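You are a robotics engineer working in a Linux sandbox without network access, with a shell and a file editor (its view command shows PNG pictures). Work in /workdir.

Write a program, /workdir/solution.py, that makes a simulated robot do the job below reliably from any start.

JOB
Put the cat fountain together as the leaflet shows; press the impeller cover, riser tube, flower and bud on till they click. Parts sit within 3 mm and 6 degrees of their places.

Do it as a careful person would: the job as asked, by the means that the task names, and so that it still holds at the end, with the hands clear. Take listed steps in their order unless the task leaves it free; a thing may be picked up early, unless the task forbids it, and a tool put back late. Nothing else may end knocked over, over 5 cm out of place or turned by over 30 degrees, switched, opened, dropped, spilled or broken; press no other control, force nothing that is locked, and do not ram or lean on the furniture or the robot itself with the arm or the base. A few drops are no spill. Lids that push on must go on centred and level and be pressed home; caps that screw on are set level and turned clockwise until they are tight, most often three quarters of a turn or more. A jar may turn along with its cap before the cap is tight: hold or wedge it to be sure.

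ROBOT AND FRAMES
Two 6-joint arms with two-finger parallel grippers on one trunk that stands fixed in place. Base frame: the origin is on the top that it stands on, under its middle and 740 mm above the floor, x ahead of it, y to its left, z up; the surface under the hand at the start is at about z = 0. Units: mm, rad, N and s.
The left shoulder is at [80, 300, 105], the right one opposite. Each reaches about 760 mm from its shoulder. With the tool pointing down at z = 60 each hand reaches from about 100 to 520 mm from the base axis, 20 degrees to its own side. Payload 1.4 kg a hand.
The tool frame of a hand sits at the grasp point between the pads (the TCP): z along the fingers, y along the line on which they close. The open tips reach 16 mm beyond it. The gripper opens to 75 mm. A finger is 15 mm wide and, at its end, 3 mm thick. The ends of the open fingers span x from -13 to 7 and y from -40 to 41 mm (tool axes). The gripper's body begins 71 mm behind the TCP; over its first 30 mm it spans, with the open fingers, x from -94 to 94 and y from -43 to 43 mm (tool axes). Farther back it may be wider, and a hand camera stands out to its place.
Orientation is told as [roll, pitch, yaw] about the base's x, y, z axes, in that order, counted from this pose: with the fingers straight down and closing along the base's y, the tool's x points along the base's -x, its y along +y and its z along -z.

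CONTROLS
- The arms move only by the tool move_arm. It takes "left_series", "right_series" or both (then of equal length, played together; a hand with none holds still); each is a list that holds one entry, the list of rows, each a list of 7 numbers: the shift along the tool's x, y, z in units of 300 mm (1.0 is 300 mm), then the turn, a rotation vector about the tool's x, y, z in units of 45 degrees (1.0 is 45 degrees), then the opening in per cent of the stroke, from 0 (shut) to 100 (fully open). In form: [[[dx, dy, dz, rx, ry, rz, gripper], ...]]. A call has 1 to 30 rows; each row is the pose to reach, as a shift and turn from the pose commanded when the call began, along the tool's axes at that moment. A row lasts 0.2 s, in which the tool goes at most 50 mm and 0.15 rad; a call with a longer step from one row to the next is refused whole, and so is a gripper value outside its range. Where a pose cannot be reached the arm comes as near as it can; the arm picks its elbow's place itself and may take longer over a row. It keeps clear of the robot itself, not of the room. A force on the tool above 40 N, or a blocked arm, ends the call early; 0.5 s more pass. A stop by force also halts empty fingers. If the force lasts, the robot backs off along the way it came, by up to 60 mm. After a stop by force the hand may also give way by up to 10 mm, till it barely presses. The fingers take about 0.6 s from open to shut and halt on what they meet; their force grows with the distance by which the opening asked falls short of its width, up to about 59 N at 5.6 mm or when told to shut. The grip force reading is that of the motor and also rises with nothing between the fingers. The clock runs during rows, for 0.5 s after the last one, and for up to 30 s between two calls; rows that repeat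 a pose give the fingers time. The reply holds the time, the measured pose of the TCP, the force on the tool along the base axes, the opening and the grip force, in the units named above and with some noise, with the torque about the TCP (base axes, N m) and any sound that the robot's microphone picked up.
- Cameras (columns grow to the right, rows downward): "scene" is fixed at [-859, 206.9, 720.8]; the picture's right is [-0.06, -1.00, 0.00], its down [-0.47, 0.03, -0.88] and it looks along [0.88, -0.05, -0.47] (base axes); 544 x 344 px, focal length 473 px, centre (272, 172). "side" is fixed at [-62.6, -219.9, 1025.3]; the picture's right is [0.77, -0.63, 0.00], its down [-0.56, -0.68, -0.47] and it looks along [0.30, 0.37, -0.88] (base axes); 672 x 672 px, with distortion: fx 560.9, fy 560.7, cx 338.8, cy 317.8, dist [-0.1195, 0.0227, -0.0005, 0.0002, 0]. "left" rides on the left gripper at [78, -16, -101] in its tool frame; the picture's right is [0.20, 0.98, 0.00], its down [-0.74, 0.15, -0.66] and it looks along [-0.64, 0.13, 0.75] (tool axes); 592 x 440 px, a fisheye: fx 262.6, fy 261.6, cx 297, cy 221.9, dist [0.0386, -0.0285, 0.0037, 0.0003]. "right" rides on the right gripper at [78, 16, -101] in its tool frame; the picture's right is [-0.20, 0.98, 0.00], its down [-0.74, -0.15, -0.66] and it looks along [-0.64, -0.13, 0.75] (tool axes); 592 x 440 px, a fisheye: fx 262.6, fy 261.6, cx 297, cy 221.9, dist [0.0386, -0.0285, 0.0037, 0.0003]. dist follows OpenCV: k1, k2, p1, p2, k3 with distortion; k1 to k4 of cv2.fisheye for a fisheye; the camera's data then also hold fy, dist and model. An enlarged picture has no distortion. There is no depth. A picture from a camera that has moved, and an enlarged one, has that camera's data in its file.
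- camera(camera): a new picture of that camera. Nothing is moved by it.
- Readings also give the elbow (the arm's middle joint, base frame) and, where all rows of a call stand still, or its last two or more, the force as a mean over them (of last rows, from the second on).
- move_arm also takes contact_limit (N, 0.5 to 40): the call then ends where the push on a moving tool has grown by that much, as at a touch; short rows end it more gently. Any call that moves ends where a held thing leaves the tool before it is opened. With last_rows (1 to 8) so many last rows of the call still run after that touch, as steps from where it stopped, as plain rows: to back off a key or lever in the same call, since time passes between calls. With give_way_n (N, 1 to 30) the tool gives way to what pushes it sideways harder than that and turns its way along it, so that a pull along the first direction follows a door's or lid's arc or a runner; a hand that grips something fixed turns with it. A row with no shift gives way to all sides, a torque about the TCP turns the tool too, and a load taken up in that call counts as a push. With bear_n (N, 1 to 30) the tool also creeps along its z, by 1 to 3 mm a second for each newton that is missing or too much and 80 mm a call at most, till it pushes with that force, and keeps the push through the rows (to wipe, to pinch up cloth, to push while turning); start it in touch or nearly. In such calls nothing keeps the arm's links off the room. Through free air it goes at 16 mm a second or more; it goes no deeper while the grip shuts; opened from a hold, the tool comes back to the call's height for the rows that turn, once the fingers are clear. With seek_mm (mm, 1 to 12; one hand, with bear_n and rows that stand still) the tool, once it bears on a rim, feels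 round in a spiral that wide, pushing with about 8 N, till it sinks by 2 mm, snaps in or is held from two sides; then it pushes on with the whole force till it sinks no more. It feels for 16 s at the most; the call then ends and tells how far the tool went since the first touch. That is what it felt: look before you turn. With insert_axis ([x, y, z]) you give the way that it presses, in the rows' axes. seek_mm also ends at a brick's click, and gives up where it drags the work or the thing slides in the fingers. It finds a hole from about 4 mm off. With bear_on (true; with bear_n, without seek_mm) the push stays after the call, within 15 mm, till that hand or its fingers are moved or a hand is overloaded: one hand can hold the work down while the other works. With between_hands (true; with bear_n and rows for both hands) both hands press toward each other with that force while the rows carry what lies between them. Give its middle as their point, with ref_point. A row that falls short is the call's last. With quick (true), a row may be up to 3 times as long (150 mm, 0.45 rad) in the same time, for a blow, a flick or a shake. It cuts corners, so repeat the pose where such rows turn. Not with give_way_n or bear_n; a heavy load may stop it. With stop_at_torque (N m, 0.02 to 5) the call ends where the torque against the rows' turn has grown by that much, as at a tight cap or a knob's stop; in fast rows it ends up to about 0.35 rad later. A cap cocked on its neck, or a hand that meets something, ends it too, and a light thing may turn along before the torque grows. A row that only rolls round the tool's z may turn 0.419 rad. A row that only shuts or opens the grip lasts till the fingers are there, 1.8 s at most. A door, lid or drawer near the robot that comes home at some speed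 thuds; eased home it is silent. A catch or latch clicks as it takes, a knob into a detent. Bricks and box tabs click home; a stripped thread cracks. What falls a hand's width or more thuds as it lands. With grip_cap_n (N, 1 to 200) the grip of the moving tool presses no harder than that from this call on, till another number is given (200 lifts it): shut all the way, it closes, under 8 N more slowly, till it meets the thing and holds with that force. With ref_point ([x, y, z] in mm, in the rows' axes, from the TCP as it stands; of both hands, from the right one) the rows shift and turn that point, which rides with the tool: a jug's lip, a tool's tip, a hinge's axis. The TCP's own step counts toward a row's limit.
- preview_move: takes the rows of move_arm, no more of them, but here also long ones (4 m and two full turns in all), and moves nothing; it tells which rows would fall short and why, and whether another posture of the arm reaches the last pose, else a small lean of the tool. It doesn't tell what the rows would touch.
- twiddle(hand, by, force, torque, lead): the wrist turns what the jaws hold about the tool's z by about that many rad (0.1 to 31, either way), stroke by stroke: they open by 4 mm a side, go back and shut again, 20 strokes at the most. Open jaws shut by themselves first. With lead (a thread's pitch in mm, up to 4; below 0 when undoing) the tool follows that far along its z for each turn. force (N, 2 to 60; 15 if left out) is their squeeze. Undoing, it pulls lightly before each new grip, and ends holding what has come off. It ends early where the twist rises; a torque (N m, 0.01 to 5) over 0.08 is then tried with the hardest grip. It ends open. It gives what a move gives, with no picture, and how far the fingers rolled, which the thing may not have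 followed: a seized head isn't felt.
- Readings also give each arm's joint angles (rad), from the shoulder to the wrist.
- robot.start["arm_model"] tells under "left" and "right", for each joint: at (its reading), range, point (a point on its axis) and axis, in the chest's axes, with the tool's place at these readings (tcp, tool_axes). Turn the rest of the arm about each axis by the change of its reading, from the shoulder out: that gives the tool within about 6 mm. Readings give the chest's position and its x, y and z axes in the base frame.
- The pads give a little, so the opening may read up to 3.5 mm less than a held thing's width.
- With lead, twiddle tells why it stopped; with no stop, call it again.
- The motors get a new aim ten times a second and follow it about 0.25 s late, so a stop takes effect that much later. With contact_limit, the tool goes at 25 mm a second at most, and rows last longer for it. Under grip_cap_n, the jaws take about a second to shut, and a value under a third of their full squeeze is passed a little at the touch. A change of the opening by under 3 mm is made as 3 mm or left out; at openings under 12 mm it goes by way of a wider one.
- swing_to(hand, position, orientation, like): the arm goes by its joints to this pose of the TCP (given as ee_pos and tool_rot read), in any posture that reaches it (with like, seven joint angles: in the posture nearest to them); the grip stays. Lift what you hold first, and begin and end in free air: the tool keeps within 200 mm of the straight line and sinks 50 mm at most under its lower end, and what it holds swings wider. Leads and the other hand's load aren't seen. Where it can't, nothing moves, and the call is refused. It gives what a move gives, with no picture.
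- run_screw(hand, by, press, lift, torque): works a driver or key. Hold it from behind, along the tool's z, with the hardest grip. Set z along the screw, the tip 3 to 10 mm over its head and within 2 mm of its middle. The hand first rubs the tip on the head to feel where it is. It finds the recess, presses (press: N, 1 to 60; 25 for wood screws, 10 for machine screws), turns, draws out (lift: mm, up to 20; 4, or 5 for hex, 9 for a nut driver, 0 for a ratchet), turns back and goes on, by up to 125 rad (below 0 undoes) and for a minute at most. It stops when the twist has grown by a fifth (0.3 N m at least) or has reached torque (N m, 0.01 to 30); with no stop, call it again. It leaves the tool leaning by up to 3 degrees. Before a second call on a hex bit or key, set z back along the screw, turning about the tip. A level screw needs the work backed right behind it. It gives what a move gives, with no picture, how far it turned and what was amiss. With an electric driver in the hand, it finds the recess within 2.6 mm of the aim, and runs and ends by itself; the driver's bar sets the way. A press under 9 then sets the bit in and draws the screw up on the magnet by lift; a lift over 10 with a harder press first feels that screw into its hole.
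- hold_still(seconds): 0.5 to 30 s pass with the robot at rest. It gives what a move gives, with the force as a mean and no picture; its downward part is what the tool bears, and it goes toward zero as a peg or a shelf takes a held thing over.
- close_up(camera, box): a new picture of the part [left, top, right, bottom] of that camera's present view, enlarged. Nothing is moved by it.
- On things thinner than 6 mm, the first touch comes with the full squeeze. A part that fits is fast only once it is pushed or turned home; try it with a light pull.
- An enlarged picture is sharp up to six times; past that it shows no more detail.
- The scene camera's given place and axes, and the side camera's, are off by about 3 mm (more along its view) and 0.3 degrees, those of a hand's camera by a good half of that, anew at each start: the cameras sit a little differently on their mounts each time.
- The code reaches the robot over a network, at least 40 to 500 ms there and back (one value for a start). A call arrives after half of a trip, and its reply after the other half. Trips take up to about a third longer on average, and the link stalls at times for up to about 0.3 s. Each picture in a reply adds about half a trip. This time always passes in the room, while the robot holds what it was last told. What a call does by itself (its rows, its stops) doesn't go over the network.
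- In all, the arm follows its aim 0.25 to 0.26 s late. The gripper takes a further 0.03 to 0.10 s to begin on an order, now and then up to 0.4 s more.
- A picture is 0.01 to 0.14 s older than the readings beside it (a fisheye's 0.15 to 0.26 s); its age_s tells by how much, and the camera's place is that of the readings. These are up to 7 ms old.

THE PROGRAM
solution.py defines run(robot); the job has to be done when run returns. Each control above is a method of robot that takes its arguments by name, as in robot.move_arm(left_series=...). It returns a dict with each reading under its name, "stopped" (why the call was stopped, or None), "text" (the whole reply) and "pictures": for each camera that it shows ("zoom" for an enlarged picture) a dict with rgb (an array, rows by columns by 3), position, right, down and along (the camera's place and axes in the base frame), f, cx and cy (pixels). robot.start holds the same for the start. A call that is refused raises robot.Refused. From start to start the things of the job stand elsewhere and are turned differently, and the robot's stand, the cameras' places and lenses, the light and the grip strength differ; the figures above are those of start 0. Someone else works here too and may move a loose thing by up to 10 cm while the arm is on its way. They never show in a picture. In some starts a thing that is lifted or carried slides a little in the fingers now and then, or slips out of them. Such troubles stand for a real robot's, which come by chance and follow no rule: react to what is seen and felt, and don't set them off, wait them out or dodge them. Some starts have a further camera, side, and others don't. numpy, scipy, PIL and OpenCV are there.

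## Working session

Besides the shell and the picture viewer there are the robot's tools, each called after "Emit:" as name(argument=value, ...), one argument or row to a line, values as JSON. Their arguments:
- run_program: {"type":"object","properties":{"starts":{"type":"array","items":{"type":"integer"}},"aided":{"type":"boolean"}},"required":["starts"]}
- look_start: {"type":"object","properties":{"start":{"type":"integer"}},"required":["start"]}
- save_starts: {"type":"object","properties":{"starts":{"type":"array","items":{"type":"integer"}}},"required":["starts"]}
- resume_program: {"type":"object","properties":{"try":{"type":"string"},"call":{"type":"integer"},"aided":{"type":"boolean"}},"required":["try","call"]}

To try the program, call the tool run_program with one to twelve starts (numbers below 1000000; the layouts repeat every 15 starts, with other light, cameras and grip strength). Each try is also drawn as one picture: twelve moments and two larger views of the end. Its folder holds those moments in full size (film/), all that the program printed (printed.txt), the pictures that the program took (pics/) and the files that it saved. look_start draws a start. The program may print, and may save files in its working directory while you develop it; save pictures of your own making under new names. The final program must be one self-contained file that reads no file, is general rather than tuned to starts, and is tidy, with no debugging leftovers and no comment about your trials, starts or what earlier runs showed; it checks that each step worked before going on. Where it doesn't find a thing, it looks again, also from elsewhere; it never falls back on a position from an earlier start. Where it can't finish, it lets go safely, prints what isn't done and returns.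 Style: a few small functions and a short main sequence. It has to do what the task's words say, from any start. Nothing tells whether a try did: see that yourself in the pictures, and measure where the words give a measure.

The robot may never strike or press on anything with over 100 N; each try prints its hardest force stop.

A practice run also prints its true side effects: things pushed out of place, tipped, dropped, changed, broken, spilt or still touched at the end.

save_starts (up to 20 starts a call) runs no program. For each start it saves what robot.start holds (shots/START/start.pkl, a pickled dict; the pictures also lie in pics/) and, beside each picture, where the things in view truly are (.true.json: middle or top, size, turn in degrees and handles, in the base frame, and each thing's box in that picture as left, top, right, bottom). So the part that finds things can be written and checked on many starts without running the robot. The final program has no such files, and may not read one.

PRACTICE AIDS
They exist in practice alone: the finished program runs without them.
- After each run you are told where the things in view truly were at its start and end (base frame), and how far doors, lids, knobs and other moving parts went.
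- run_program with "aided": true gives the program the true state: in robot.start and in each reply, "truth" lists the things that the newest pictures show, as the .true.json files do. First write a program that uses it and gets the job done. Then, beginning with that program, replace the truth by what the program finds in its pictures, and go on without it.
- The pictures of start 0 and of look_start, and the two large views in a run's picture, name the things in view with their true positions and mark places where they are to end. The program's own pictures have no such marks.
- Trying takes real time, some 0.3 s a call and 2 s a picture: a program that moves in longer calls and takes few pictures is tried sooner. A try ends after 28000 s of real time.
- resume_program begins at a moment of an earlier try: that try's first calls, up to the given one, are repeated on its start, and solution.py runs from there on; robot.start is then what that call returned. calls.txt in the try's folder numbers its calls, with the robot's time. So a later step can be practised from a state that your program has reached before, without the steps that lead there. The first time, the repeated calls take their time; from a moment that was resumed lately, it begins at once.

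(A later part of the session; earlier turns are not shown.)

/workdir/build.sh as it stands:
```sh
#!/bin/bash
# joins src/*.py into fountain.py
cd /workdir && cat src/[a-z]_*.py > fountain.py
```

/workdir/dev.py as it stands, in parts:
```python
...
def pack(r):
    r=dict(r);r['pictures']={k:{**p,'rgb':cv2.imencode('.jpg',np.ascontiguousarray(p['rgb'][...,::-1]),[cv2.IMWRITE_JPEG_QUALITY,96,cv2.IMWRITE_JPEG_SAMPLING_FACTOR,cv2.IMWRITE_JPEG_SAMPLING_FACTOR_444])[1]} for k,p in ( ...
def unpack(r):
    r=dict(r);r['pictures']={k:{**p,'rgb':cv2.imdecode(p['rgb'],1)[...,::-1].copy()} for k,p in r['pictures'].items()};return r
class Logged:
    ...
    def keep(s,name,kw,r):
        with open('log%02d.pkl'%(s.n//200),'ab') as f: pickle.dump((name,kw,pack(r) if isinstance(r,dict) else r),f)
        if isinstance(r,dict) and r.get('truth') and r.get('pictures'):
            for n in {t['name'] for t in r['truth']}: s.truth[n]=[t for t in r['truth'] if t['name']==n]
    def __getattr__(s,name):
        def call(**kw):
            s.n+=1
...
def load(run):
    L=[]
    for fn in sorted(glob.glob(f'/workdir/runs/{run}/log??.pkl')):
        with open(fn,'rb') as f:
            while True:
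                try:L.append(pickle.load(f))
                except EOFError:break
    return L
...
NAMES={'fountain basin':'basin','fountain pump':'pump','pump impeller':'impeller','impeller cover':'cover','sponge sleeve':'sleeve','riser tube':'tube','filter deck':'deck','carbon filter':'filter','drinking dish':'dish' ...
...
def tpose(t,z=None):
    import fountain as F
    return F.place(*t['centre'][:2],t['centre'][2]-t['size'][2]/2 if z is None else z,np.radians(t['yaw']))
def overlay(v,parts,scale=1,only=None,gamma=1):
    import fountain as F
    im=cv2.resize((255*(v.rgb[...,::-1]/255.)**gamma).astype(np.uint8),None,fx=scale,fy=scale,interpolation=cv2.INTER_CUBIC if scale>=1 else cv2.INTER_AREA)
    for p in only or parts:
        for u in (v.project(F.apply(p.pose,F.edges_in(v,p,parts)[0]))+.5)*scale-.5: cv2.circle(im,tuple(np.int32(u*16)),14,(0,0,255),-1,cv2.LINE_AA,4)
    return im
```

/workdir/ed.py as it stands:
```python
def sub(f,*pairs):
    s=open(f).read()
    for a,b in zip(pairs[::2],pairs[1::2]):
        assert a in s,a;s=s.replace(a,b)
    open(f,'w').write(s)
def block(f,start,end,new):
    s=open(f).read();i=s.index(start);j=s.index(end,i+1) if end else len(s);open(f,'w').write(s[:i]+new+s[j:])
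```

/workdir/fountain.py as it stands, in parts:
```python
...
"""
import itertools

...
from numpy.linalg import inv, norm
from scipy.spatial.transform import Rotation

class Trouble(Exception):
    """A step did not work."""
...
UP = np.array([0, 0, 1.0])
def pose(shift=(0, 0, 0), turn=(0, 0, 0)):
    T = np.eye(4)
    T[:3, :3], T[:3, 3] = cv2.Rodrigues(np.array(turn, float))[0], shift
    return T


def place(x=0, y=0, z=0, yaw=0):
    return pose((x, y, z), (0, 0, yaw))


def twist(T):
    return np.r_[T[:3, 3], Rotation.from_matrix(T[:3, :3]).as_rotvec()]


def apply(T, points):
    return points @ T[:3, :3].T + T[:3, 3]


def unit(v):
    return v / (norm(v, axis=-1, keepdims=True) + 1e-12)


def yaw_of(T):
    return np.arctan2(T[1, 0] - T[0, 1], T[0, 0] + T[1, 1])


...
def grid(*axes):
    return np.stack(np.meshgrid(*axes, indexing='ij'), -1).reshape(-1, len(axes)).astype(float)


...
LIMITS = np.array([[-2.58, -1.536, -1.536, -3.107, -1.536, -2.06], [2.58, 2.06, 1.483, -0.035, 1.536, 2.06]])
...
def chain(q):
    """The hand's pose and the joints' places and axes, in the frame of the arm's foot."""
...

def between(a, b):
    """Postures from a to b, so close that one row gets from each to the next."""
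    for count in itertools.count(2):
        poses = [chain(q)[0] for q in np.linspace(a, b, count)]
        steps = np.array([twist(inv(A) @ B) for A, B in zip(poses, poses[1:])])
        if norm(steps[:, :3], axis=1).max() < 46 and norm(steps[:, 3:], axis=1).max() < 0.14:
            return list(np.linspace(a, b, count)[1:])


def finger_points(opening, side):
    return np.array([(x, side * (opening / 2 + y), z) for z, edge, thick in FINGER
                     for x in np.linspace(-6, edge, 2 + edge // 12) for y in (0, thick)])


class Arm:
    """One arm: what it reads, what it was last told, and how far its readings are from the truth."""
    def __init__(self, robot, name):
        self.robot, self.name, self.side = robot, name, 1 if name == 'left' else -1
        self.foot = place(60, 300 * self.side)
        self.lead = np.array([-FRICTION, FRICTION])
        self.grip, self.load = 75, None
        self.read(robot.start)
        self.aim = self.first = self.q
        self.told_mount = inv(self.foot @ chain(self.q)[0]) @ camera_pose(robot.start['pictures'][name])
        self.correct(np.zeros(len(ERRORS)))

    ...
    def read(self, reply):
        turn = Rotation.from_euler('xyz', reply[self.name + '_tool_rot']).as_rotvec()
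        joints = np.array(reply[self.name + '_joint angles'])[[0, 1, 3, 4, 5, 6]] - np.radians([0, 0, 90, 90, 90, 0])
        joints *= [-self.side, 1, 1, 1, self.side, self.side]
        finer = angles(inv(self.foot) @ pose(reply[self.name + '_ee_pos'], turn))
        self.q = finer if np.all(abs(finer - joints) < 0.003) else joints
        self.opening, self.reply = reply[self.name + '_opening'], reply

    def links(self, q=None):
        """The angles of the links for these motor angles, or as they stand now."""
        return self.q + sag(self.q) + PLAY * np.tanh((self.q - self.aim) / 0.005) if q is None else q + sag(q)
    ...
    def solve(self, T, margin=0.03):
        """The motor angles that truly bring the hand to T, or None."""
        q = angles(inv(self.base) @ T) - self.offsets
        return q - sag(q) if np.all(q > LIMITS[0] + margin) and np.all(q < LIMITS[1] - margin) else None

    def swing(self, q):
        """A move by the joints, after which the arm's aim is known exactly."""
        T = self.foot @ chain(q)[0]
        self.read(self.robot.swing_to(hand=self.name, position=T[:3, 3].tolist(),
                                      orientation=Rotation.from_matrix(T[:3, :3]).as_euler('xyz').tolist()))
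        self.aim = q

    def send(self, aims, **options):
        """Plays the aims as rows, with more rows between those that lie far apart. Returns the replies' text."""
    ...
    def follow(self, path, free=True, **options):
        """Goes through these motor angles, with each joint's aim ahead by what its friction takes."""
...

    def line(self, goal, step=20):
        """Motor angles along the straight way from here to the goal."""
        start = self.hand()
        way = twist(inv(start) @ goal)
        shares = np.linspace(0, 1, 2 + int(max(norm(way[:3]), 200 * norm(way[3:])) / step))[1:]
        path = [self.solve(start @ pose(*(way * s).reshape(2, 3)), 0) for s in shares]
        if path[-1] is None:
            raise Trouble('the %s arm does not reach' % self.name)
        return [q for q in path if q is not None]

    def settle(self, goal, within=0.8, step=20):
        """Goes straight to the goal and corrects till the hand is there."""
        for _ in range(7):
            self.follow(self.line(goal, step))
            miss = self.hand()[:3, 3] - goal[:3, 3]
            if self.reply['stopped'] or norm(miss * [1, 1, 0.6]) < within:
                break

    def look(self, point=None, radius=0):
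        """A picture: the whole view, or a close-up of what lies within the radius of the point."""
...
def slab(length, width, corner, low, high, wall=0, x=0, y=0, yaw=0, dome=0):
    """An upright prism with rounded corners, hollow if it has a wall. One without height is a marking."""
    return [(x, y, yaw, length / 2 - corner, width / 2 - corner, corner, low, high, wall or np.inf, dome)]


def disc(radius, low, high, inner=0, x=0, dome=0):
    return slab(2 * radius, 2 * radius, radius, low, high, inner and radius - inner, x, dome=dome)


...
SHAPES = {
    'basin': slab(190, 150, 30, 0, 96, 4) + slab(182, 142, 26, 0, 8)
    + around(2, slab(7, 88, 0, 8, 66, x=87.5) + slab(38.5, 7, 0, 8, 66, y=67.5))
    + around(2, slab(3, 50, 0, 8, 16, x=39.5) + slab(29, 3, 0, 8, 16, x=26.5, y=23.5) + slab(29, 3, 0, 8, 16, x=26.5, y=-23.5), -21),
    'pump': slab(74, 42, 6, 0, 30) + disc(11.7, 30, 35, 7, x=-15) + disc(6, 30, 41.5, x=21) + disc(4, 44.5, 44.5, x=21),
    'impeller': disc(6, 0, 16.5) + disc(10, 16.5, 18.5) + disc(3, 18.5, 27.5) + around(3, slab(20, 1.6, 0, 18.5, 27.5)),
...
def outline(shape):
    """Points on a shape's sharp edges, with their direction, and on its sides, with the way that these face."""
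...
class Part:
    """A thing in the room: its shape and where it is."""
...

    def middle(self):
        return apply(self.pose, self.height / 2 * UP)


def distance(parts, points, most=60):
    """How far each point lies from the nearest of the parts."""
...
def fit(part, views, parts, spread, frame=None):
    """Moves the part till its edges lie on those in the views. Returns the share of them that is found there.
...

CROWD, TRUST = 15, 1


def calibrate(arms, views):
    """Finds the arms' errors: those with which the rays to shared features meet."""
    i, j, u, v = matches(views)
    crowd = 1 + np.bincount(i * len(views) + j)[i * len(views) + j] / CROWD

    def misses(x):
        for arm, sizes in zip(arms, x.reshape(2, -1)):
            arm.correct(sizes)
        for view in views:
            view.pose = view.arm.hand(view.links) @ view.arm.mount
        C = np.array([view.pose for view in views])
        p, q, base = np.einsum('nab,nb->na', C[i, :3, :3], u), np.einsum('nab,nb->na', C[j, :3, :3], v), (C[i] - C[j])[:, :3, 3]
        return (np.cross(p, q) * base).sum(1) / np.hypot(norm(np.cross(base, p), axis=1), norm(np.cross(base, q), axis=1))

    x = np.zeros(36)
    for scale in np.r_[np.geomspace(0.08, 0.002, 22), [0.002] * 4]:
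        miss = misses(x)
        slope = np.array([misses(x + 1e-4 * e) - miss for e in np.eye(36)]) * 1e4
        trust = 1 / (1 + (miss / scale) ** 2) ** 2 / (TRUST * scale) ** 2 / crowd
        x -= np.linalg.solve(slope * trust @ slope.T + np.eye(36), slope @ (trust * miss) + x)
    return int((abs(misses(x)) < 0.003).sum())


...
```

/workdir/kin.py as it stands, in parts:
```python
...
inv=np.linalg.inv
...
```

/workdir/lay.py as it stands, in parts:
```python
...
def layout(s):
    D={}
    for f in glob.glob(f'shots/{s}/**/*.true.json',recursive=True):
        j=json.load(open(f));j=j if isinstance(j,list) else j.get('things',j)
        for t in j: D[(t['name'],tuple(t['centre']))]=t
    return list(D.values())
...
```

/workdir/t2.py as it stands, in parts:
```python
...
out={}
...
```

View /workdir/v/a.png

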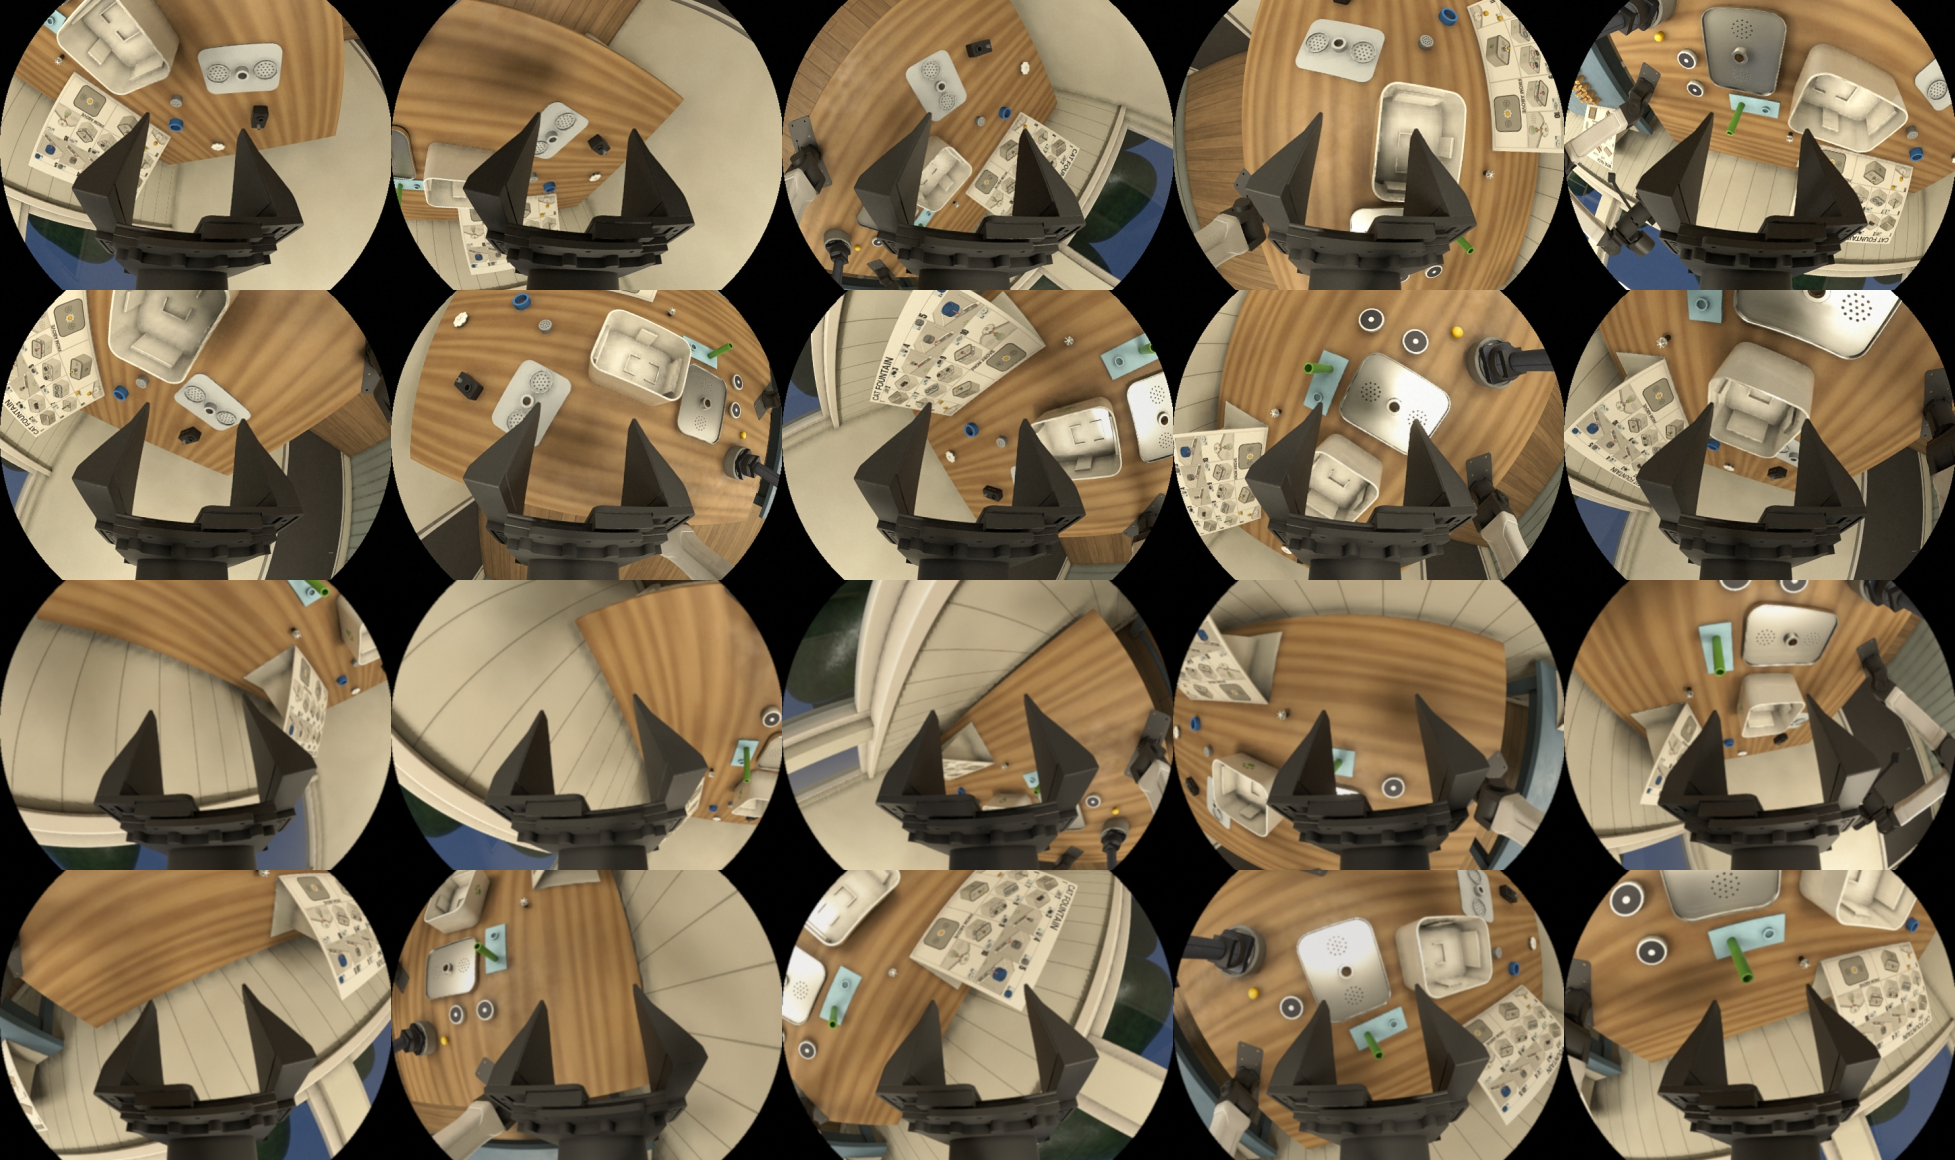

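View /workdir/v/b.png

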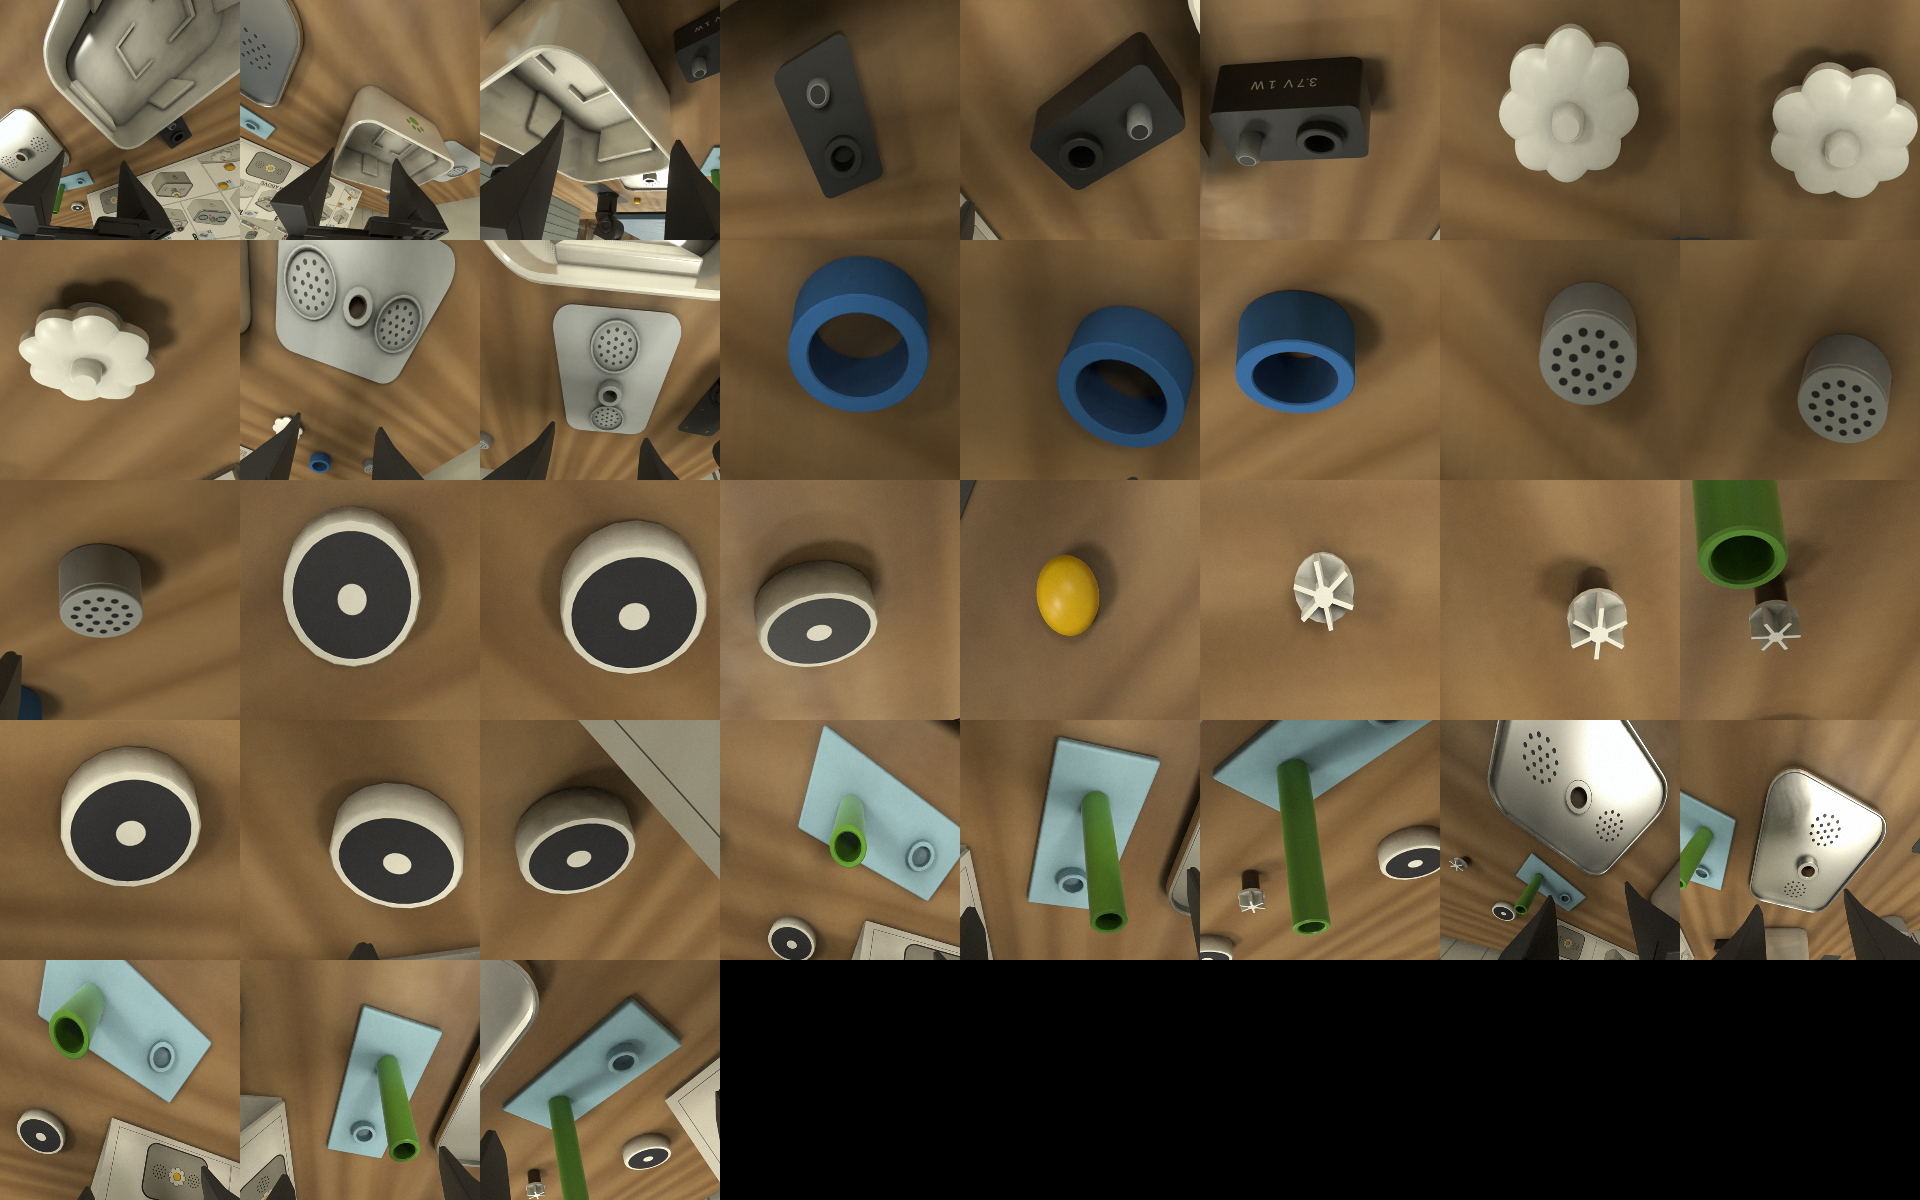

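```bash
cd /workdir && export OMP_NUM_THREADS=1 && mv src/e_tmp.py old/ && mv t1.py t2.py t6.py t7.py t8.py ct.py svopt.py cal.pkl c42.pkl kin.py old/ && python - <<'E'
from ed import *
sub('src/d_see.py','CROWD, TRUST = 15, 1\n\n\n','','/ CROWD','/ 15','(TRUST * scale) ** 2','scale ** 2')
sub('src/b_arm.py','''    def swing(self, q):''','''    def hand_balls(self, opening):
        """Balls (x, y, z, radius) that fill the hand, in its own frame."""
        groups = [(finger_points(opening, 1), 0), (finger_points(opening, -1), 0), (grid((4, 32, 60, 86), (-33, 0, 33), [72]), 11),
                  (grid([44], [0], (105, 135, 166)), 32), (grid((-45, -5), [-8 * self.side], [125]), 20),
                  (apply(self.mount, grid((-16, 0, 16), (-16, 16), (-29, 3))), 0)]
        return np.vstack([np.c_[points, radius + 3 * (points[:, 2] > 5)] for points, radius in groups])

    def arm_balls(self, q):
        """Balls that fill the arm from the upper arm to the wrist."""
        _, points, axes = chain(q + self.offsets)
        middles = [*np.linspace(points[1], points[2], 7)[3:], *np.linspace(points[2], points[3], 7)[1:], points[4] + 60 * axes[4]]
        return np.c_[apply(self.base, np.array(middles)), [42] * 10 + [48]]

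    def swing(self, q):''')
E
cat > src/e_plan.py <<'E'
# ---------------------------------------------------------------- planning

# Where a part is gripped: x of the spot, height of the fingertips, width there, force, and the headings that fit.
HOLDS = {
    'pump': [(0, 13, 42, 40, (0, 180)), (9, 13, 42, 40, (180,)), (21, 31.5, 12, 55, range(0, 360, 20))],
    'impeller': [(0, 17, 20, 25, (0,))],
    'cover': [(0, 5, 32, 50, (0,))],
    'sleeve': [(0, 6, 47, 8, (0,))],
    'tube': [(0, 34, 18, 55, (0,))],
    'deck': [(0, 9.5, 32, 55, range(0, 180, 15))],
    'filter': [(0, 6, 49, 25, (0,))],
    'dish': [(0, 11.5, 32, 55, range(0, 180, 15))],
    'flower': [(0, 9, 53, 40, (0,))],
    'bud': [(0, 2.5, 23, 50, (0,))],
}
TURNS = {'pump': 1, 'deck': 2, 'dish': 2}       # how many ways round a part fits; the others are round
Grasp = collections.namedtuple('Grasp', 'arm pose width force tilt cost')


def grasps(arm, kind):
    """The ways to hold a part that stands upright, with the hand's pose in the part's frame."""
    for rank, (x, floor, width, force, headings) in enumerate(HOLDS[kind]):
        for heading, tilt in itertools.product(headings, (0, 6, 12, 18, 24, 32, 40, 46, 50, 53, -10, -20, -30, -40)):
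            t = np.radians(tilt)
            for short in (0, 0.12 * width, 0.24 * width)[:1 + 2 * (tilt >= 50)]:
                G = place(x, 0, floor + 8 * np.cos(t) + 6 * abs(np.sin(t)), np.radians(heading))
                G = G @ pose((-short, 0, 0), (0, -t, 0)) @ place(z=8)
                yield Grasp(arm, G, width, force, abs(tilt), (tilt / 15) ** 2 + rank ** 3 + short)


def gap(width):
    return min(width + 18, 75)


def crowding(arm, q, T, balls, things):
    """How near the arm comes to the things and the table with its hand at T; infinite if it touches."""
    hand, links = np.c_[apply(T, balls[:, :3]), balls[:, 3]], arm.arm_balls(q)
    own, other = np.vstack([hand, links]), arm.other.parked
    room = np.minimum(distance(things, own[:, :3], 70), own[:, 2])
    room = np.minimum(room, (cdist(own[:, :3], other[:, :3]) - other[:, 3] - 15).min(1))
    room[:len(hand)] = np.minimum(room[:len(hand)], cdist(hand[:, :3], links[:3, :3]).min(1) - 45)
    room -= own[:, 3]
    return np.inf if room.min() < 0 else 12 * np.exp(-(room + 14 * (norm(own[:, :3] - T[:3, 3], axis=1) < 45)).min() / 7)


def best_turn(grasp, part, T, lift, things):
    """The best of the hand's poses that hold the part at T, as (cost, pose); it has to be free to rise by lift."""
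    arm, best, balls, count = grasp.arm, (np.inf, None), grasp.arm.hand_balls(gap(grasp.width)), TURNS.get(part.kind, 24)
    things = [thing for thing in things if thing is not part] + [part.at(T)]
    for k in range(count):
        hand = T @ place(yaw=2 * np.pi * k / count) @ grasp.pose
        poses, cost = [place(z=z) @ hand for z in (lift, 0)], 0
        for P in poses:
            q = arm.solve(P, 0.045)
            cost += np.inf if q is None else (q[5] / 1.8) ** 4 + q[4] ** 2 + 2 * np.exp(-(LIMITS[1, 3] - q[3]) / 0.06)
            cost += crowding(arm, q, P, balls, things) if cost < best[0] else np.inf
            if cost >= best[0]:
                break
        else:
            best = cost, hand
    return best


def options(candidates, part, T, lift, things):
    """Those of the numbered grasps that work at T, each with its cost and the hand's pose."""
    found = {k: best_turn(grasp, part, T, lift, things) for k, grasp in candidates.items()}
    return {k: way for k, way in found.items() if way[1] is not None}


def column(arm, T, balls, level):
    """Postures that raise the hand from T till all of it is above the level, leaning outward where it has to."""
    path = []
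    for _ in range(60):
        if (apply(T, balls[:, :3])[:, 2] - balls[:, 3]).min() > level:
            break
        q = arm.solve(place(z=15) @ T)
        if q is None:
            T = pose(T[:3, 3], 0.04 * unit(np.cross((T - arm.foot)[:3, 3], UP))) @ pose(-T[:3, 3]) @ T
        else:
            T, path = place(z=15) @ T, path + [q]
    return path


def route(arm, goal, things):
    """Postures that lead up, over everything and down to the goal."""
    balls, rng = arm.hand_balls(max(arm.grip, arm.opening)), np.random.default_rng(0)
    if arm.load:
        points = apply(arm.held, arm.load.outline[0][::1 + len(arm.load.outline[0]) // 150])
        balls, things = np.vstack([balls, np.c_[points, 0 * points[:, 0]]]), [thing for thing in things if thing is not arm.load]

    def crowd(q):
        return crowding(arm, q, arm.hand(arm.links(q)), balls, things)

    def climb(T):
        path = column(arm, T, balls, max(apply(p.pose, p.height * UP)[2] for p in things if p.kind in SHAPES) + 25)
        return [q for k, q in itertools.takewhile(lambda step: step[0] < 2 or crowd(step[1]) < np.inf, enumerate(path))]

    if arm.solve(goal, 0) is None:
        raise Trouble('the %s arm does not reach' % arm.name)
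    up, down = [arm.q] + climb(arm.hand()), climb(goal)[::-1] + [arm.solve(goal, 0)]
    a, b = up[-1], down[0]
    ends = [(q, min(crowd(q), 12)) for q in (a, b)]
    for attempt in range(400):
        pull, scatter = rng.random() * min(attempt / 8, 1) * np.array([0, 1, 1, 1, 1, 0]), min(attempt / 200, 0.5)
        stops = [a, *(q + pull * (PARK - q) + scatter * rng.normal(size=6) for q in (0.85 * a + 0.15 * b, 0.15 * a + 0.85 * b)), b]
        stops[1:3] = np.clip(stops[1:3], LIMITS[0] + 0.03, LIMITS[1] - 0.03)
        path = [q for u, v in zip(stops, stops[1:]) for q in between(u, v, 0.6)]
        if all(crowd(q) <= max(0.5 + attempt / 100, *(1.2 * c for end, c in ends if norm(q - end) < 0.25), 0) for q in path[:-1]):
            return up[1:] + path + down[1:]
    raise Trouble('the %s arm finds no free way' % arm.name)


def free_spots(part, things, near):
    """Poses on the table with room for the part, the roomy ones near the given point first."""
    points = grid(np.arange(120, 560, 25), np.arange(-500, 501, 25), [8])
    size = norm(part.outline[0][:, :2], axis=1).max()
    room = distance([thing for thing in things if thing is not part], points, size + 50) - size
    order = np.argsort(norm(points - near, axis=1) - 6 * room)
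    taken = []
    for point in points[order][room[order] > 15]:
        if all(norm(point - other) > 45 for other in taken):
            taken.append(point)
            yield from (place(*point[:2], 0, yaw_of(part.pose) + turn) for turn in (0, 1, -1, 2, -2)[:5 if part.kind in TURNS else 1])


def plan(arms, part, seat, lift, things):
    """The next carry on the part's way to its seat: the grasp, the hand's pose, and a stop on the table if one is needed."""
    every = dict(enumerate(grasp for arm in arms for grasp in grasps(arm, part.kind)))
    last = options({k: g for k, g in every.items() if g.tilt <= 32}, part, seat, lift, things)
    first = options(every, part, part.pose, 30, things)
    if not first or not last:
        raise Trouble('no hand reaches the %s' % (part.kind if last else 'place of the ' + part.kind))

    def cheapest(a, b, weight):
        return min([(a[k][0] + b[k][0] + weight * every[k].cost, k) for k in a if k in b], default=(np.inf, None))

    (cost, choice), stop = cheapest(first, last, 3), None
    least = DETOUR + min(way[0] + every[k].cost for k, way in first.items()) + min(way[0] + 3 * every[k].cost for k, way in last.items())
    for count, spot in enumerate(free_spots(part, things, 0.7 * seat[:3, 3] + 0.3 * part.pose[:3, 3])):
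        if cost < least + 1 + count / 3:
            break
        useful = [sorted(ways, key=lambda k: ways[k][0] + weight * every[k].cost)[:10] for ways, weight in ((first, 1), (last, 3))]
        there = options({k: every[k] for k in useful[0] + useful[1]}, part, spot, 30, things)
        (to, k), (on, _) = cheapest(first, there, 1), cheapest(there, last, 3)
        if DETOUR + to + on < cost:
            cost, choice, stop = DETOUR + to + on, k, spot
    if choice is None:
        raise Trouble('there is no way to bring the %s to its place' % part.kind)
    return every[choice], first[choice][1], stop


DETOUR = 8
PARK = np.array([0.6, -0.4, 0.15, -0.15, 0, 0])
SURVEY = [(0, -0.1, -0.2, -0.15, 0, 0), (0.6, -0.47, 0.28, -0.31, 0.1, -1.1), (0.16, -0.33, -0.27, -0.12, 0.17, -1.9),
          (-0.76, -0.2, 0.25, -0.2, 0.67, -1.9), (-0.6, -0.2, 0, -0.15, -0.3, -0.3), (-0.34, -0.26, 0.07, -0.23, 0.26, 1.2),
          (0.6, -0.3, 0.2, -0.2, -0.6, 1.85), (-0.55, 0.5, -1.08, -0.12, 0.21, 1.9), (-0.83, -0.06, 0, -0.3, -0.27, 1.85),
          (-0.89, -0.03, 0.06, -0.28, 0.37, 1.6)]
Step = collections.namedtuple('Step', 'kind host seat depth clicks')
STEPS = [Step('pump', 'basin', (-21, 0, 8), 8, False), Step('impeller', 'pump', (-15, 0, 18.5), 16.5, False),
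         Step('cover', 'pump', (-15, 0, 30), 16, True), Step('sleeve', 'pump', (-15, 0, 30), 21, False),
         Step('tube', 'pump', (21, 0, 30), 14.5, True), Step('deck', 'basin', (0, 0, 66), 66, False),
         Step('filter', 'deck', (-54, 0, 4), 5, False), Step('filter', 'deck', (54, 0, 4), 5, False),
         Step('dish', 'basin', (0, 0, 90), 36, False), Step('flower', 'tube', (0, 0, 80), 14, True),
         Step('bud', 'flower', (0, 0, 19), 10, True)]
TRUNK = disc(50, 0, 70) + disc(34, 70, 600)
FOOT = slab(76, 204, 0, 0, 22) + disc(55, 22, 150)
LEAFLET = [row for z in range(0, 265, 30) for row in slab(430, 203 - z * 0.7, 0, z, z + 30)]


E
python - <<'E'
from ed import *
sub('src/a_base.py','import itertools','import collections\nimport copy\nimport itertools','from scipy.spatial.transform','from scipy.spatial.distance import cdist\nfrom scipy.spatial.transform')
sub('src/b_arm.py','def between(a, b):','def between(a, b, pace=1):','.max() < 46 and','.max() < 46 * pace and','.max() < 0.14:','.max() < 0.14 * pace:',
'''        self.foot = place(60, 300 * self.side)
''','''        self.foot, self.mirror = place(60, 300 * self.side), np.array([self.side, 1, 1, 1, self.side, self.side])
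''','self.grip, self.load = 75, None','self.grip, self.load, self.held, self.other, self.parked = 75, None, None, None, None',
'''    for count in itertools.count(2):
        poses = [chain(q)[0] for q in np.linspace(a, b, count)]
        steps = np.array([twist(inv(A) @ B) for A, B in zip(poses, poses[1:])])
        if norm(steps[:, :3], axis=1).max() < 46 * pace and norm(steps[:, 3:], axis=1).max() < 0.14 * pace:
            return list(np.linspace(a, b, count)[1:])
''','''    count = 1
    while True:
        steps = np.diff([chain(q)[0] for q in np.linspace(a, b, count + 1)], axis=0)
        size = max(norm(steps[:, :3, 3], axis=1).max() / 46, norm(steps[:, :3, :3], axis=(1, 2)).max() / 0.198) / pace
        if size < 1:
            return list(np.linspace(a, b, count + 1)[1:])
        count = int(count * size) + 1
''')
sub('src/c_parts.py','''    def middle(self):''','''    def at(self, T):
        twin = copy.copy(self)
        twin.pose = T
        return twin

    def middle(self):''')
E
./build.sh; cat > tp.py <<'E'
import sys,time,pickle,dev,lay
from fountain import *
class R:pass
for s in map(int,sys.argv[1:]):
    r=R();r.start=pickle.load(open(f'shots/{s}/start.pkl','rb'));arms=[Arm(r,n) for n in('left','right')]
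    for a,b in(arms,arms[::-1]):
        a.other=b;a.q=a.aim=PARK*a.mirror;B=a.hand_balls(75);a.parked=np.vstack([np.c_[apply(a.hand(),B[:,:3]),B[:,3]],a.arm_balls(a.q)])
    P=[Part(dev.NAMES[t['name']],dev.tpose(t),LEAFLET if t['name']=='leaflet' else None) for t in lay.layout(s)]+[Part('trunk',place(),TRUNK)]+[Part('foot',a.foot,FOOT) for a in arms]
    done=[];out=[];t0=time.time()
    for st in STEPS:
        p=next((p for p in P if p.kind==st.kind and p not in done),None)
        if p is None: out.append(st.kind+' unseen');continue
        done.append(p);seat=next(h for h in P if h.kind==st.host).pose@pose(st.seat);o=st.kind[:4]+':'
        try:
            for _ in range(3):
                g,H,stop=plan(arms,p,seat,st.depth+8,P);a=g.arm;o+='%s%d'%(a.name[0].upper(),g.tilt)+('*' if g.cost>(g.tilt/15)**2+1.5 else '')
                a.grip=a.opening=gap(g.width);a.q=a.aim=route(a,place(z=30)@H,P)[-1];a.load=p;a.held=inv(H)@p.pose;a.grip=a.opening=g.width
                T,l=(seat,st.depth+8) if stop is None else (stop,30)
                c,H=best_turn(g,p,T,l,P);a.q=a.aim=route(a,place(z=l)@H,P)[-1];a.load=None;p.pose=T
                if stop is None:break
                o+='>'
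        except Trouble as e: o+='!!'+str(e)
        for a in arms:a.load=None
        p.pose=seat;out.append(o)
    print(s,' '.join(out),'%.0fs'%(time.time()-t0),flush=True)
E
(python tp.py 0 1 2 3 4 5 6 > v/o1.txt 2>&1 &  python tp.py 7 8 9 10 11 12 13 14 > v/o2.txt 2>&1; wait); cat v/o1.txt v/o2.txt
```

```text
0 pump:L32>L6 impe:L6 cove:L12 slee:L40>L0 tube:L18 deck:L6 filt:R18 filt:R0>L0 dish:L6 flow:!!no hand reaches the flower bud:R0>L6 31s
1 pump:L12 impe:L6 cove:L40>L12 slee:L12 tube:L0 deck:L32 filt:R0>L6 filt:L18 dish:L0 flow:L40>L6 bud:L10 22s
2 pump:L12 impe:R24>L6 cove:L12 slee:L12 tube:L24 deck:L6 filt:L12 filt:R6>L0 dish:L6 flow:L32 bud:R12>L6 23s
3 pump:R32 impe:L0 cove:L10 slee:L0 tube:R18 deck:L6 filt:R18 filt:R18 dish:L6 flow:L6 bud:R24 14s
4 pump:L6 impe:L12 cove:L0 slee:L32>L0 tube:L12 deck:L6 filt:R18>L0 filt:R6>L6 dish:L6 flow:L12 bud:R0>L6 26s
5 pump:L18 impe:L0 cove:L0 slee:L10 tube:L12 deck:L6 filt:R10>L0 filt:R18 dish:L6 flow:L6 bud:L18 17s
6 pump:L12 impe:L12 cove:L0 slee:L0 tube:R12 deck:L6 filt:R18 filt:R6 dish:R18 flow:L6 bud:R18 13s
7 pump:R24>R6 impe:R0 cove:R6 slee:L0>R0 tube:R0 deck:R6 filt:R46>R0 filt:R6 dish:R6 flow:L24>R6 bud:R12 23s
8 pump:L40*>L12 impe:L32 cove:L12 slee:!!no hand reaches the sleeve tube:L0 deck:L6 filt:L24 filt:R0>L0 dish:L6 flow:L32 bud:L30 16s
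9 pump:L6 impe:R0 cove:L0 slee:L24 tube:L12 deck:L6 filt:R12 filt:R12 dish:L6 flow:L50>L6 bud:R30 19s
10 pump:L32 impe:R24 cove:L24 slee:L46>L0 tube:L12 deck:L12 filt:L0 filt:L6 dish:L6 flow:!!no hand reaches the flower bud:L10 15s
11 pump:L12 impe:R6 cove:L12 slee:L12 tube:R12 deck:L6 filt:L12 filt:R12 dish:L12 flow:L6 bud:R18 13s
12 pump:L12>L6 impe:R6 cove:L0 slee:L0 tube:R6 deck:L6 filt:R12 filt:R0 dish:L12 flow:L6 bud:R20 16s
13 pump:L12>L12 impe:L6 cove:L18 slee:L12 tube:L0 deck:L6 filt:L46>L6 filt:R32>L6 dish:L6 flow:L6 bud:L24 22s
14 pump:L40*>L6 impe:L24 cove:L0 slee:L50>L0 tube:L12 deck:L12 filt:L6 filt:R18>L6 dish:L12 flow:!!no hand reaches the flower bud:L12 22s
```

```bash
cd /workdir && export OMP_NUM_THREADS=1 && python - <<'E'
from ed import *
sub('src/b_arm.py','''        self.opening, self.reply = reply[self.name + '_opening'], reply
''','''        self.opening, self.reply = reply[self.name + '_opening'], reply
        if self.load:
            self.load.pose = self.hand() @ self.held
''','''    def line(self, goal''','''    def fingers(self, opening, **options):
        self.grip = opening
        self.send([self.aim] * 2, **options)

    def line(self, goal''')
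E
cat > src/g_act.py <<'E'
# ---------------------------------------------------------------- the work

SPIN = {'impeller': 25, 'cover': 25, 'flower': 20}     # degrees by which the pattern on a round part may be off


class Job:
    """The two arms and what they know of the things on the table."""

    def __init__(self, robot):
        self.arms = [Arm(robot, name) for name in ('left', 'right')]
        self.things = [Part('trunk', place(), TRUNK)] + [Part('foot', arm.foot, FOOT) for arm in self.arms]
        self.seated = []
        for arm, arm.other in (self.arms, self.arms[::-1]):
            arm.swing(arm.q + [0, -0.15, -0.05, 0, 0, 0])
            self.park(arm, [PARK * arm.mirror])

    def park(self, arm, path=None):
        if abs(arm.q - PARK * arm.mirror).max() > 0.05:
            arm.follow(path or route(arm, arm.hand(arm.links(PARK * arm.mirror)), self.things))
        balls = arm.hand_balls(75)
        arm.parked = np.vstack([np.c_[apply(arm.hand(), balls[:, :3]), balls[:, 3]], arm.arm_balls(arm.q)])

    def survey(self):
        views = []
        for arm in self.arms:
            for q in SURVEY:
                arm.follow([q * arm.mirror])
                views.append(arm.look())
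            self.park(arm, [PARK * arm.mirror])
        return views

    def travel(self, arm, goal):
        self.park(arm.other)
        arm.follow(route(arm, goal, self.things))

    def locate(self, arm, part, views, spread):
        views.append(arm.look(part.middle(), part.radius + 3 * spread))
        return fit(part, views, self.things, (spread, spread, min(spread, 2), 0.4, 0.4, SPIN.get(part.kind, 1.5)))

    def pick(self, part, grasp, hand):
        arm, views = grasp.arm, []
        hand = inv(stance(part)) @ hand
        rise = max(part.height + 26 - grasp.pose[2, 3], 30)
        arm.grip = min(gap(grasp.width) + 10, 75)
        self.travel(arm, place(z=rise) @ stance(part) @ hand)
        self.locate(arm, part, views, 4)
        arm.grip = gap(grasp.width)
        arm.settle(place(z=rise - 8) @ stance(part) @ hand, 3)
        arm.settle(place(z=4) @ stance(part) @ hand, 3)
        self.locate(arm, part, views, 1.5)
        arm.settle(stance(part) @ hand, 1.2)
        arm.fingers(0, grip_cap_n=grasp.force)
        note('gripped', arm.opening, twist(inv(stance(part) @ hand) @ arm.hand())[:3])
        arm.load, arm.held = part, inv(arm.hand()) @ part.pose
        arm.held = gripped(arm.held, grasp)
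        arm.follow(arm.line(place(z=30) @ arm.hand(), 6))
        self.check_load(arm)

    def check_load(self, arm):
        part, before = arm.load, arm.held
        view = arm.look(part.middle(), part.radius + 6)
        part.pose = arm.hand() @ arm.held
        fit(part, [view], [], (1.5, 1, 1.5, 0.5, 2, 1 if part.kind in TURNS else 5), arm.hand() @ place(z=-8))
        arm.held = inv(arm.hand()) @ part.pose
        note('held', twist(arm.held @ inv(before)) * [1, 1, 1, 57, 57, 57])

    def release(self, arm, grasp):
        part, arm.load = arm.load, None
        arm.fingers(gap(grasp.width))
        arm.follow(column(arm, arm.hand(), arm.hand_balls(arm.grip), part.pose[2, 3] + part.height + 15) or [arm.q], free=False)
        arm.swing(arm.q)

    def set_down(self, grasp, spot):
        arm, part = grasp.arm, grasp.arm.load
        hand = best_turn(grasp, part, spot, 30, self.things)[1]
        hand = place(*spot[:3, 3], yaw_of(hand @ arm.held)) @ inv(arm.held)
        self.travel(arm, place(z=30) @ hand)
        arm.settle(place(z=5) @ hand, 3)
        arm.follow(arm.line(place(z=-2) @ hand, 2), free=False)
        part.pose = place(*part.pose[:2, 3], 0, yaw_of(part.pose))
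        self.release(arm, grasp)

    def insert(self, grasp, step, host):
        arm, part, views = grasp.arm, grasp.arm.load, []
        hand = best_turn(grasp, part, host.pose @ pose(step.seat), step.depth + 8, self.things)[1]
        seat = inv(host.pose) @ hand @ inv(grasp.pose)
        if part.kind not in TURNS:
            seat = place(*step.seat, yaw_of(inv(host.pose) @ hand @ arm.held))

        def above(height):
            return host.pose @ place(z=height) @ seat @ inv(arm.held)

        self.travel(arm, next(T for z in (25, 15, 8) for T in [above(step.depth + z)] if z == 8 or arm.solve(T) is not None))
        self.check_load(arm)
        self.locate(arm, host, views, 4)
        arm.settle(above(step.depth + 5), 1.5)
        self.locate(arm, host, views, 1.5)
        arm.settle(above(step.depth + 2.5), 0.7)
        note('before', twist(inv(above(0)) @ arm.hand()) * [1, 1, 1, 57, 57, 57])
        axis = arm.hand()[2, :3] * [1, -1, 1]
        text = arm.send([arm.aim] * 5, bear_n=28 if step.clicks else 8, seek_mm=4, insert_axis=axis.tolist())
        note(text, '\nafter', twist(inv(host.pose @ seat) @ part.pose) * [1, 1, 1, 57, 57, 57])
        arm.look(part.middle(), part.radius + 25)
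        arm.aim = arm.q
        part.pose = host.pose @ seat
        self.release(arm, grasp)
        self.locate(arm, part, [], 2)

    def fit_part(self, step):
        part = next(thing for thing in self.things if thing.kind == step.kind and thing not in self.seated)
        host = next(thing for thing in self.things if thing.kind == step.host)
        while True:
            grasp, hand, stop = plan(self.arms, part, host.pose @ pose(step.seat), step.depth + 8, self.things)
            note('==', part.kind, grasp.arm.name, grasp.tilt, stop is not None and stop[:2, 3])
            self.pick(part, grasp, hand)
            if stop is None:
                break
            self.set_down(grasp, stop)
        self.insert(grasp, step, host)
        self.seated.append(part)


def stance(part):
    """The part's pose without its lean, and without its turn if it is round."""
    return place(*part.pose[:3, 3], yaw_of(part.pose) if part.kind in TURNS else 0)


def gripped(held, grasp):
    """Where a part comes to lie in the hand as the fingers centre it."""
    held = pose(turn=(np.arcsin(held[1, 2]), 0, 0)) @ held
    held[1, 3] = inv(grasp.pose)[1, 3]
    return held


def note(*words):
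    pass
E
./build.sh
cat > harness.py <<'E'
"""dev harness: logging, checkpoints, overlays"""
import sys,os,pickle,time,traceback,cv2,numpy as np,dev,fountain as F
S={}
def note(*w): print(S['r'].n,*[round(float(x),2) if isinstance(x,(float,np.floating)) else x for x in w])
def tr(kind,near):
    ts=[t for n,ts in S['r'].truth.items() for t in ts if dev.NAMES.get(n)==kind]
    return min(ts,key=lambda t:np.linalg.norm(near-t['centre'])) if ts else None
def patch():
    F.note=note;fit=F.fit
    def fit2(part,views,parts,spread,*a,**k):
        if len(views)>6:return fit(part,views,parts,spread,*a,**k)
        b=part.pose;q=fit(part,views,parts,spread,*a,**k);t=tr(part.kind,part.middle())
        note('  fit',part.kind,q,'moved',F.twist(F.inv(b)@part.pose)*[1,1,1,57,57,57],*(('err',part.middle()-t['centre'],'true',t['centre'],t['tilt']) if t else ()))
        cv2.imwrite('f%03d_%s.jpg'%(S['r'].n,part.kind),dev.overlay(views[-1],[part]+[p for p in parts if p is not part],only=[part],gamma=.7));return q
    F.fit=fit2
class P(pickle.Pickler):
    def persistent_id(s,o): return 'r' if o is S['r'] else None
class U(pickle.Unpickler):
    def persistent_load(s,i): return S['r']
def save(job):
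    with open('ck%03d.pkl'%S['r'].n,'wb') as f:P(f).dump((job,S['r'].n,S['r'].truth,dev.pack(S['r'].start)))
def begin(robot,ck=None):
    sys.stdout=open('out.txt','w',buffering=1);np.set_printoptions(precision=1);S['r']=r=dev.Logged(robot);patch()
    if robot.start['time_s']>0:
        job,r.n,r.truth,st=U(open(ck,'rb')).load();r.start=dev.unpack(st);return r,job
    return r,None
def truth_parts(r):
    return [F.Part(dev.NAMES[n],dev.tpose(t),F.LEAFLET if n=='leaflet' else None) for n,ts in r.truth.items() for t in ts]
E
python - <<'E'
from ed import *
sub('dev.py',"""            for n in {t['name'] for t in r['truth']}: s.truth[n]=[t for t in r['truth'] if t['name']==n]""",
"""            for n in {t['name'] for t in r['truth']}:
                new=[t for t in r['truth'] if t['name']==n];old=s.truth.get(n,[])
                s.truth[n]=new+sorted(old,key=lambda o:np.linalg.norm(np.subtract(o['centre'],new[0]['centre'])))[len(new):]""")
E
cat > solution.py <<'E'
import sys
sys.path.insert(0,'/workdir')
from fountain import *
import harness as H
def run(robot):
    robot,job=H.begin(robot,open('/workdir/ck.txt').read().strip())
    if not job:
        job=Job(robot);calibrate(job.arms,job.survey());robot.close_up(camera='scene',box=[0,0,543,343]);job.things+=H.truth_parts(robot)
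    for step in STEPS[len(job.seated):]:
        H.save(job);job.fit_part(step)
        t=H.tr(step.kind,job.seated[-1].middle())
        if t['tilt']>3:break
E
echo > ck.txt
```

```text
(no output)
```

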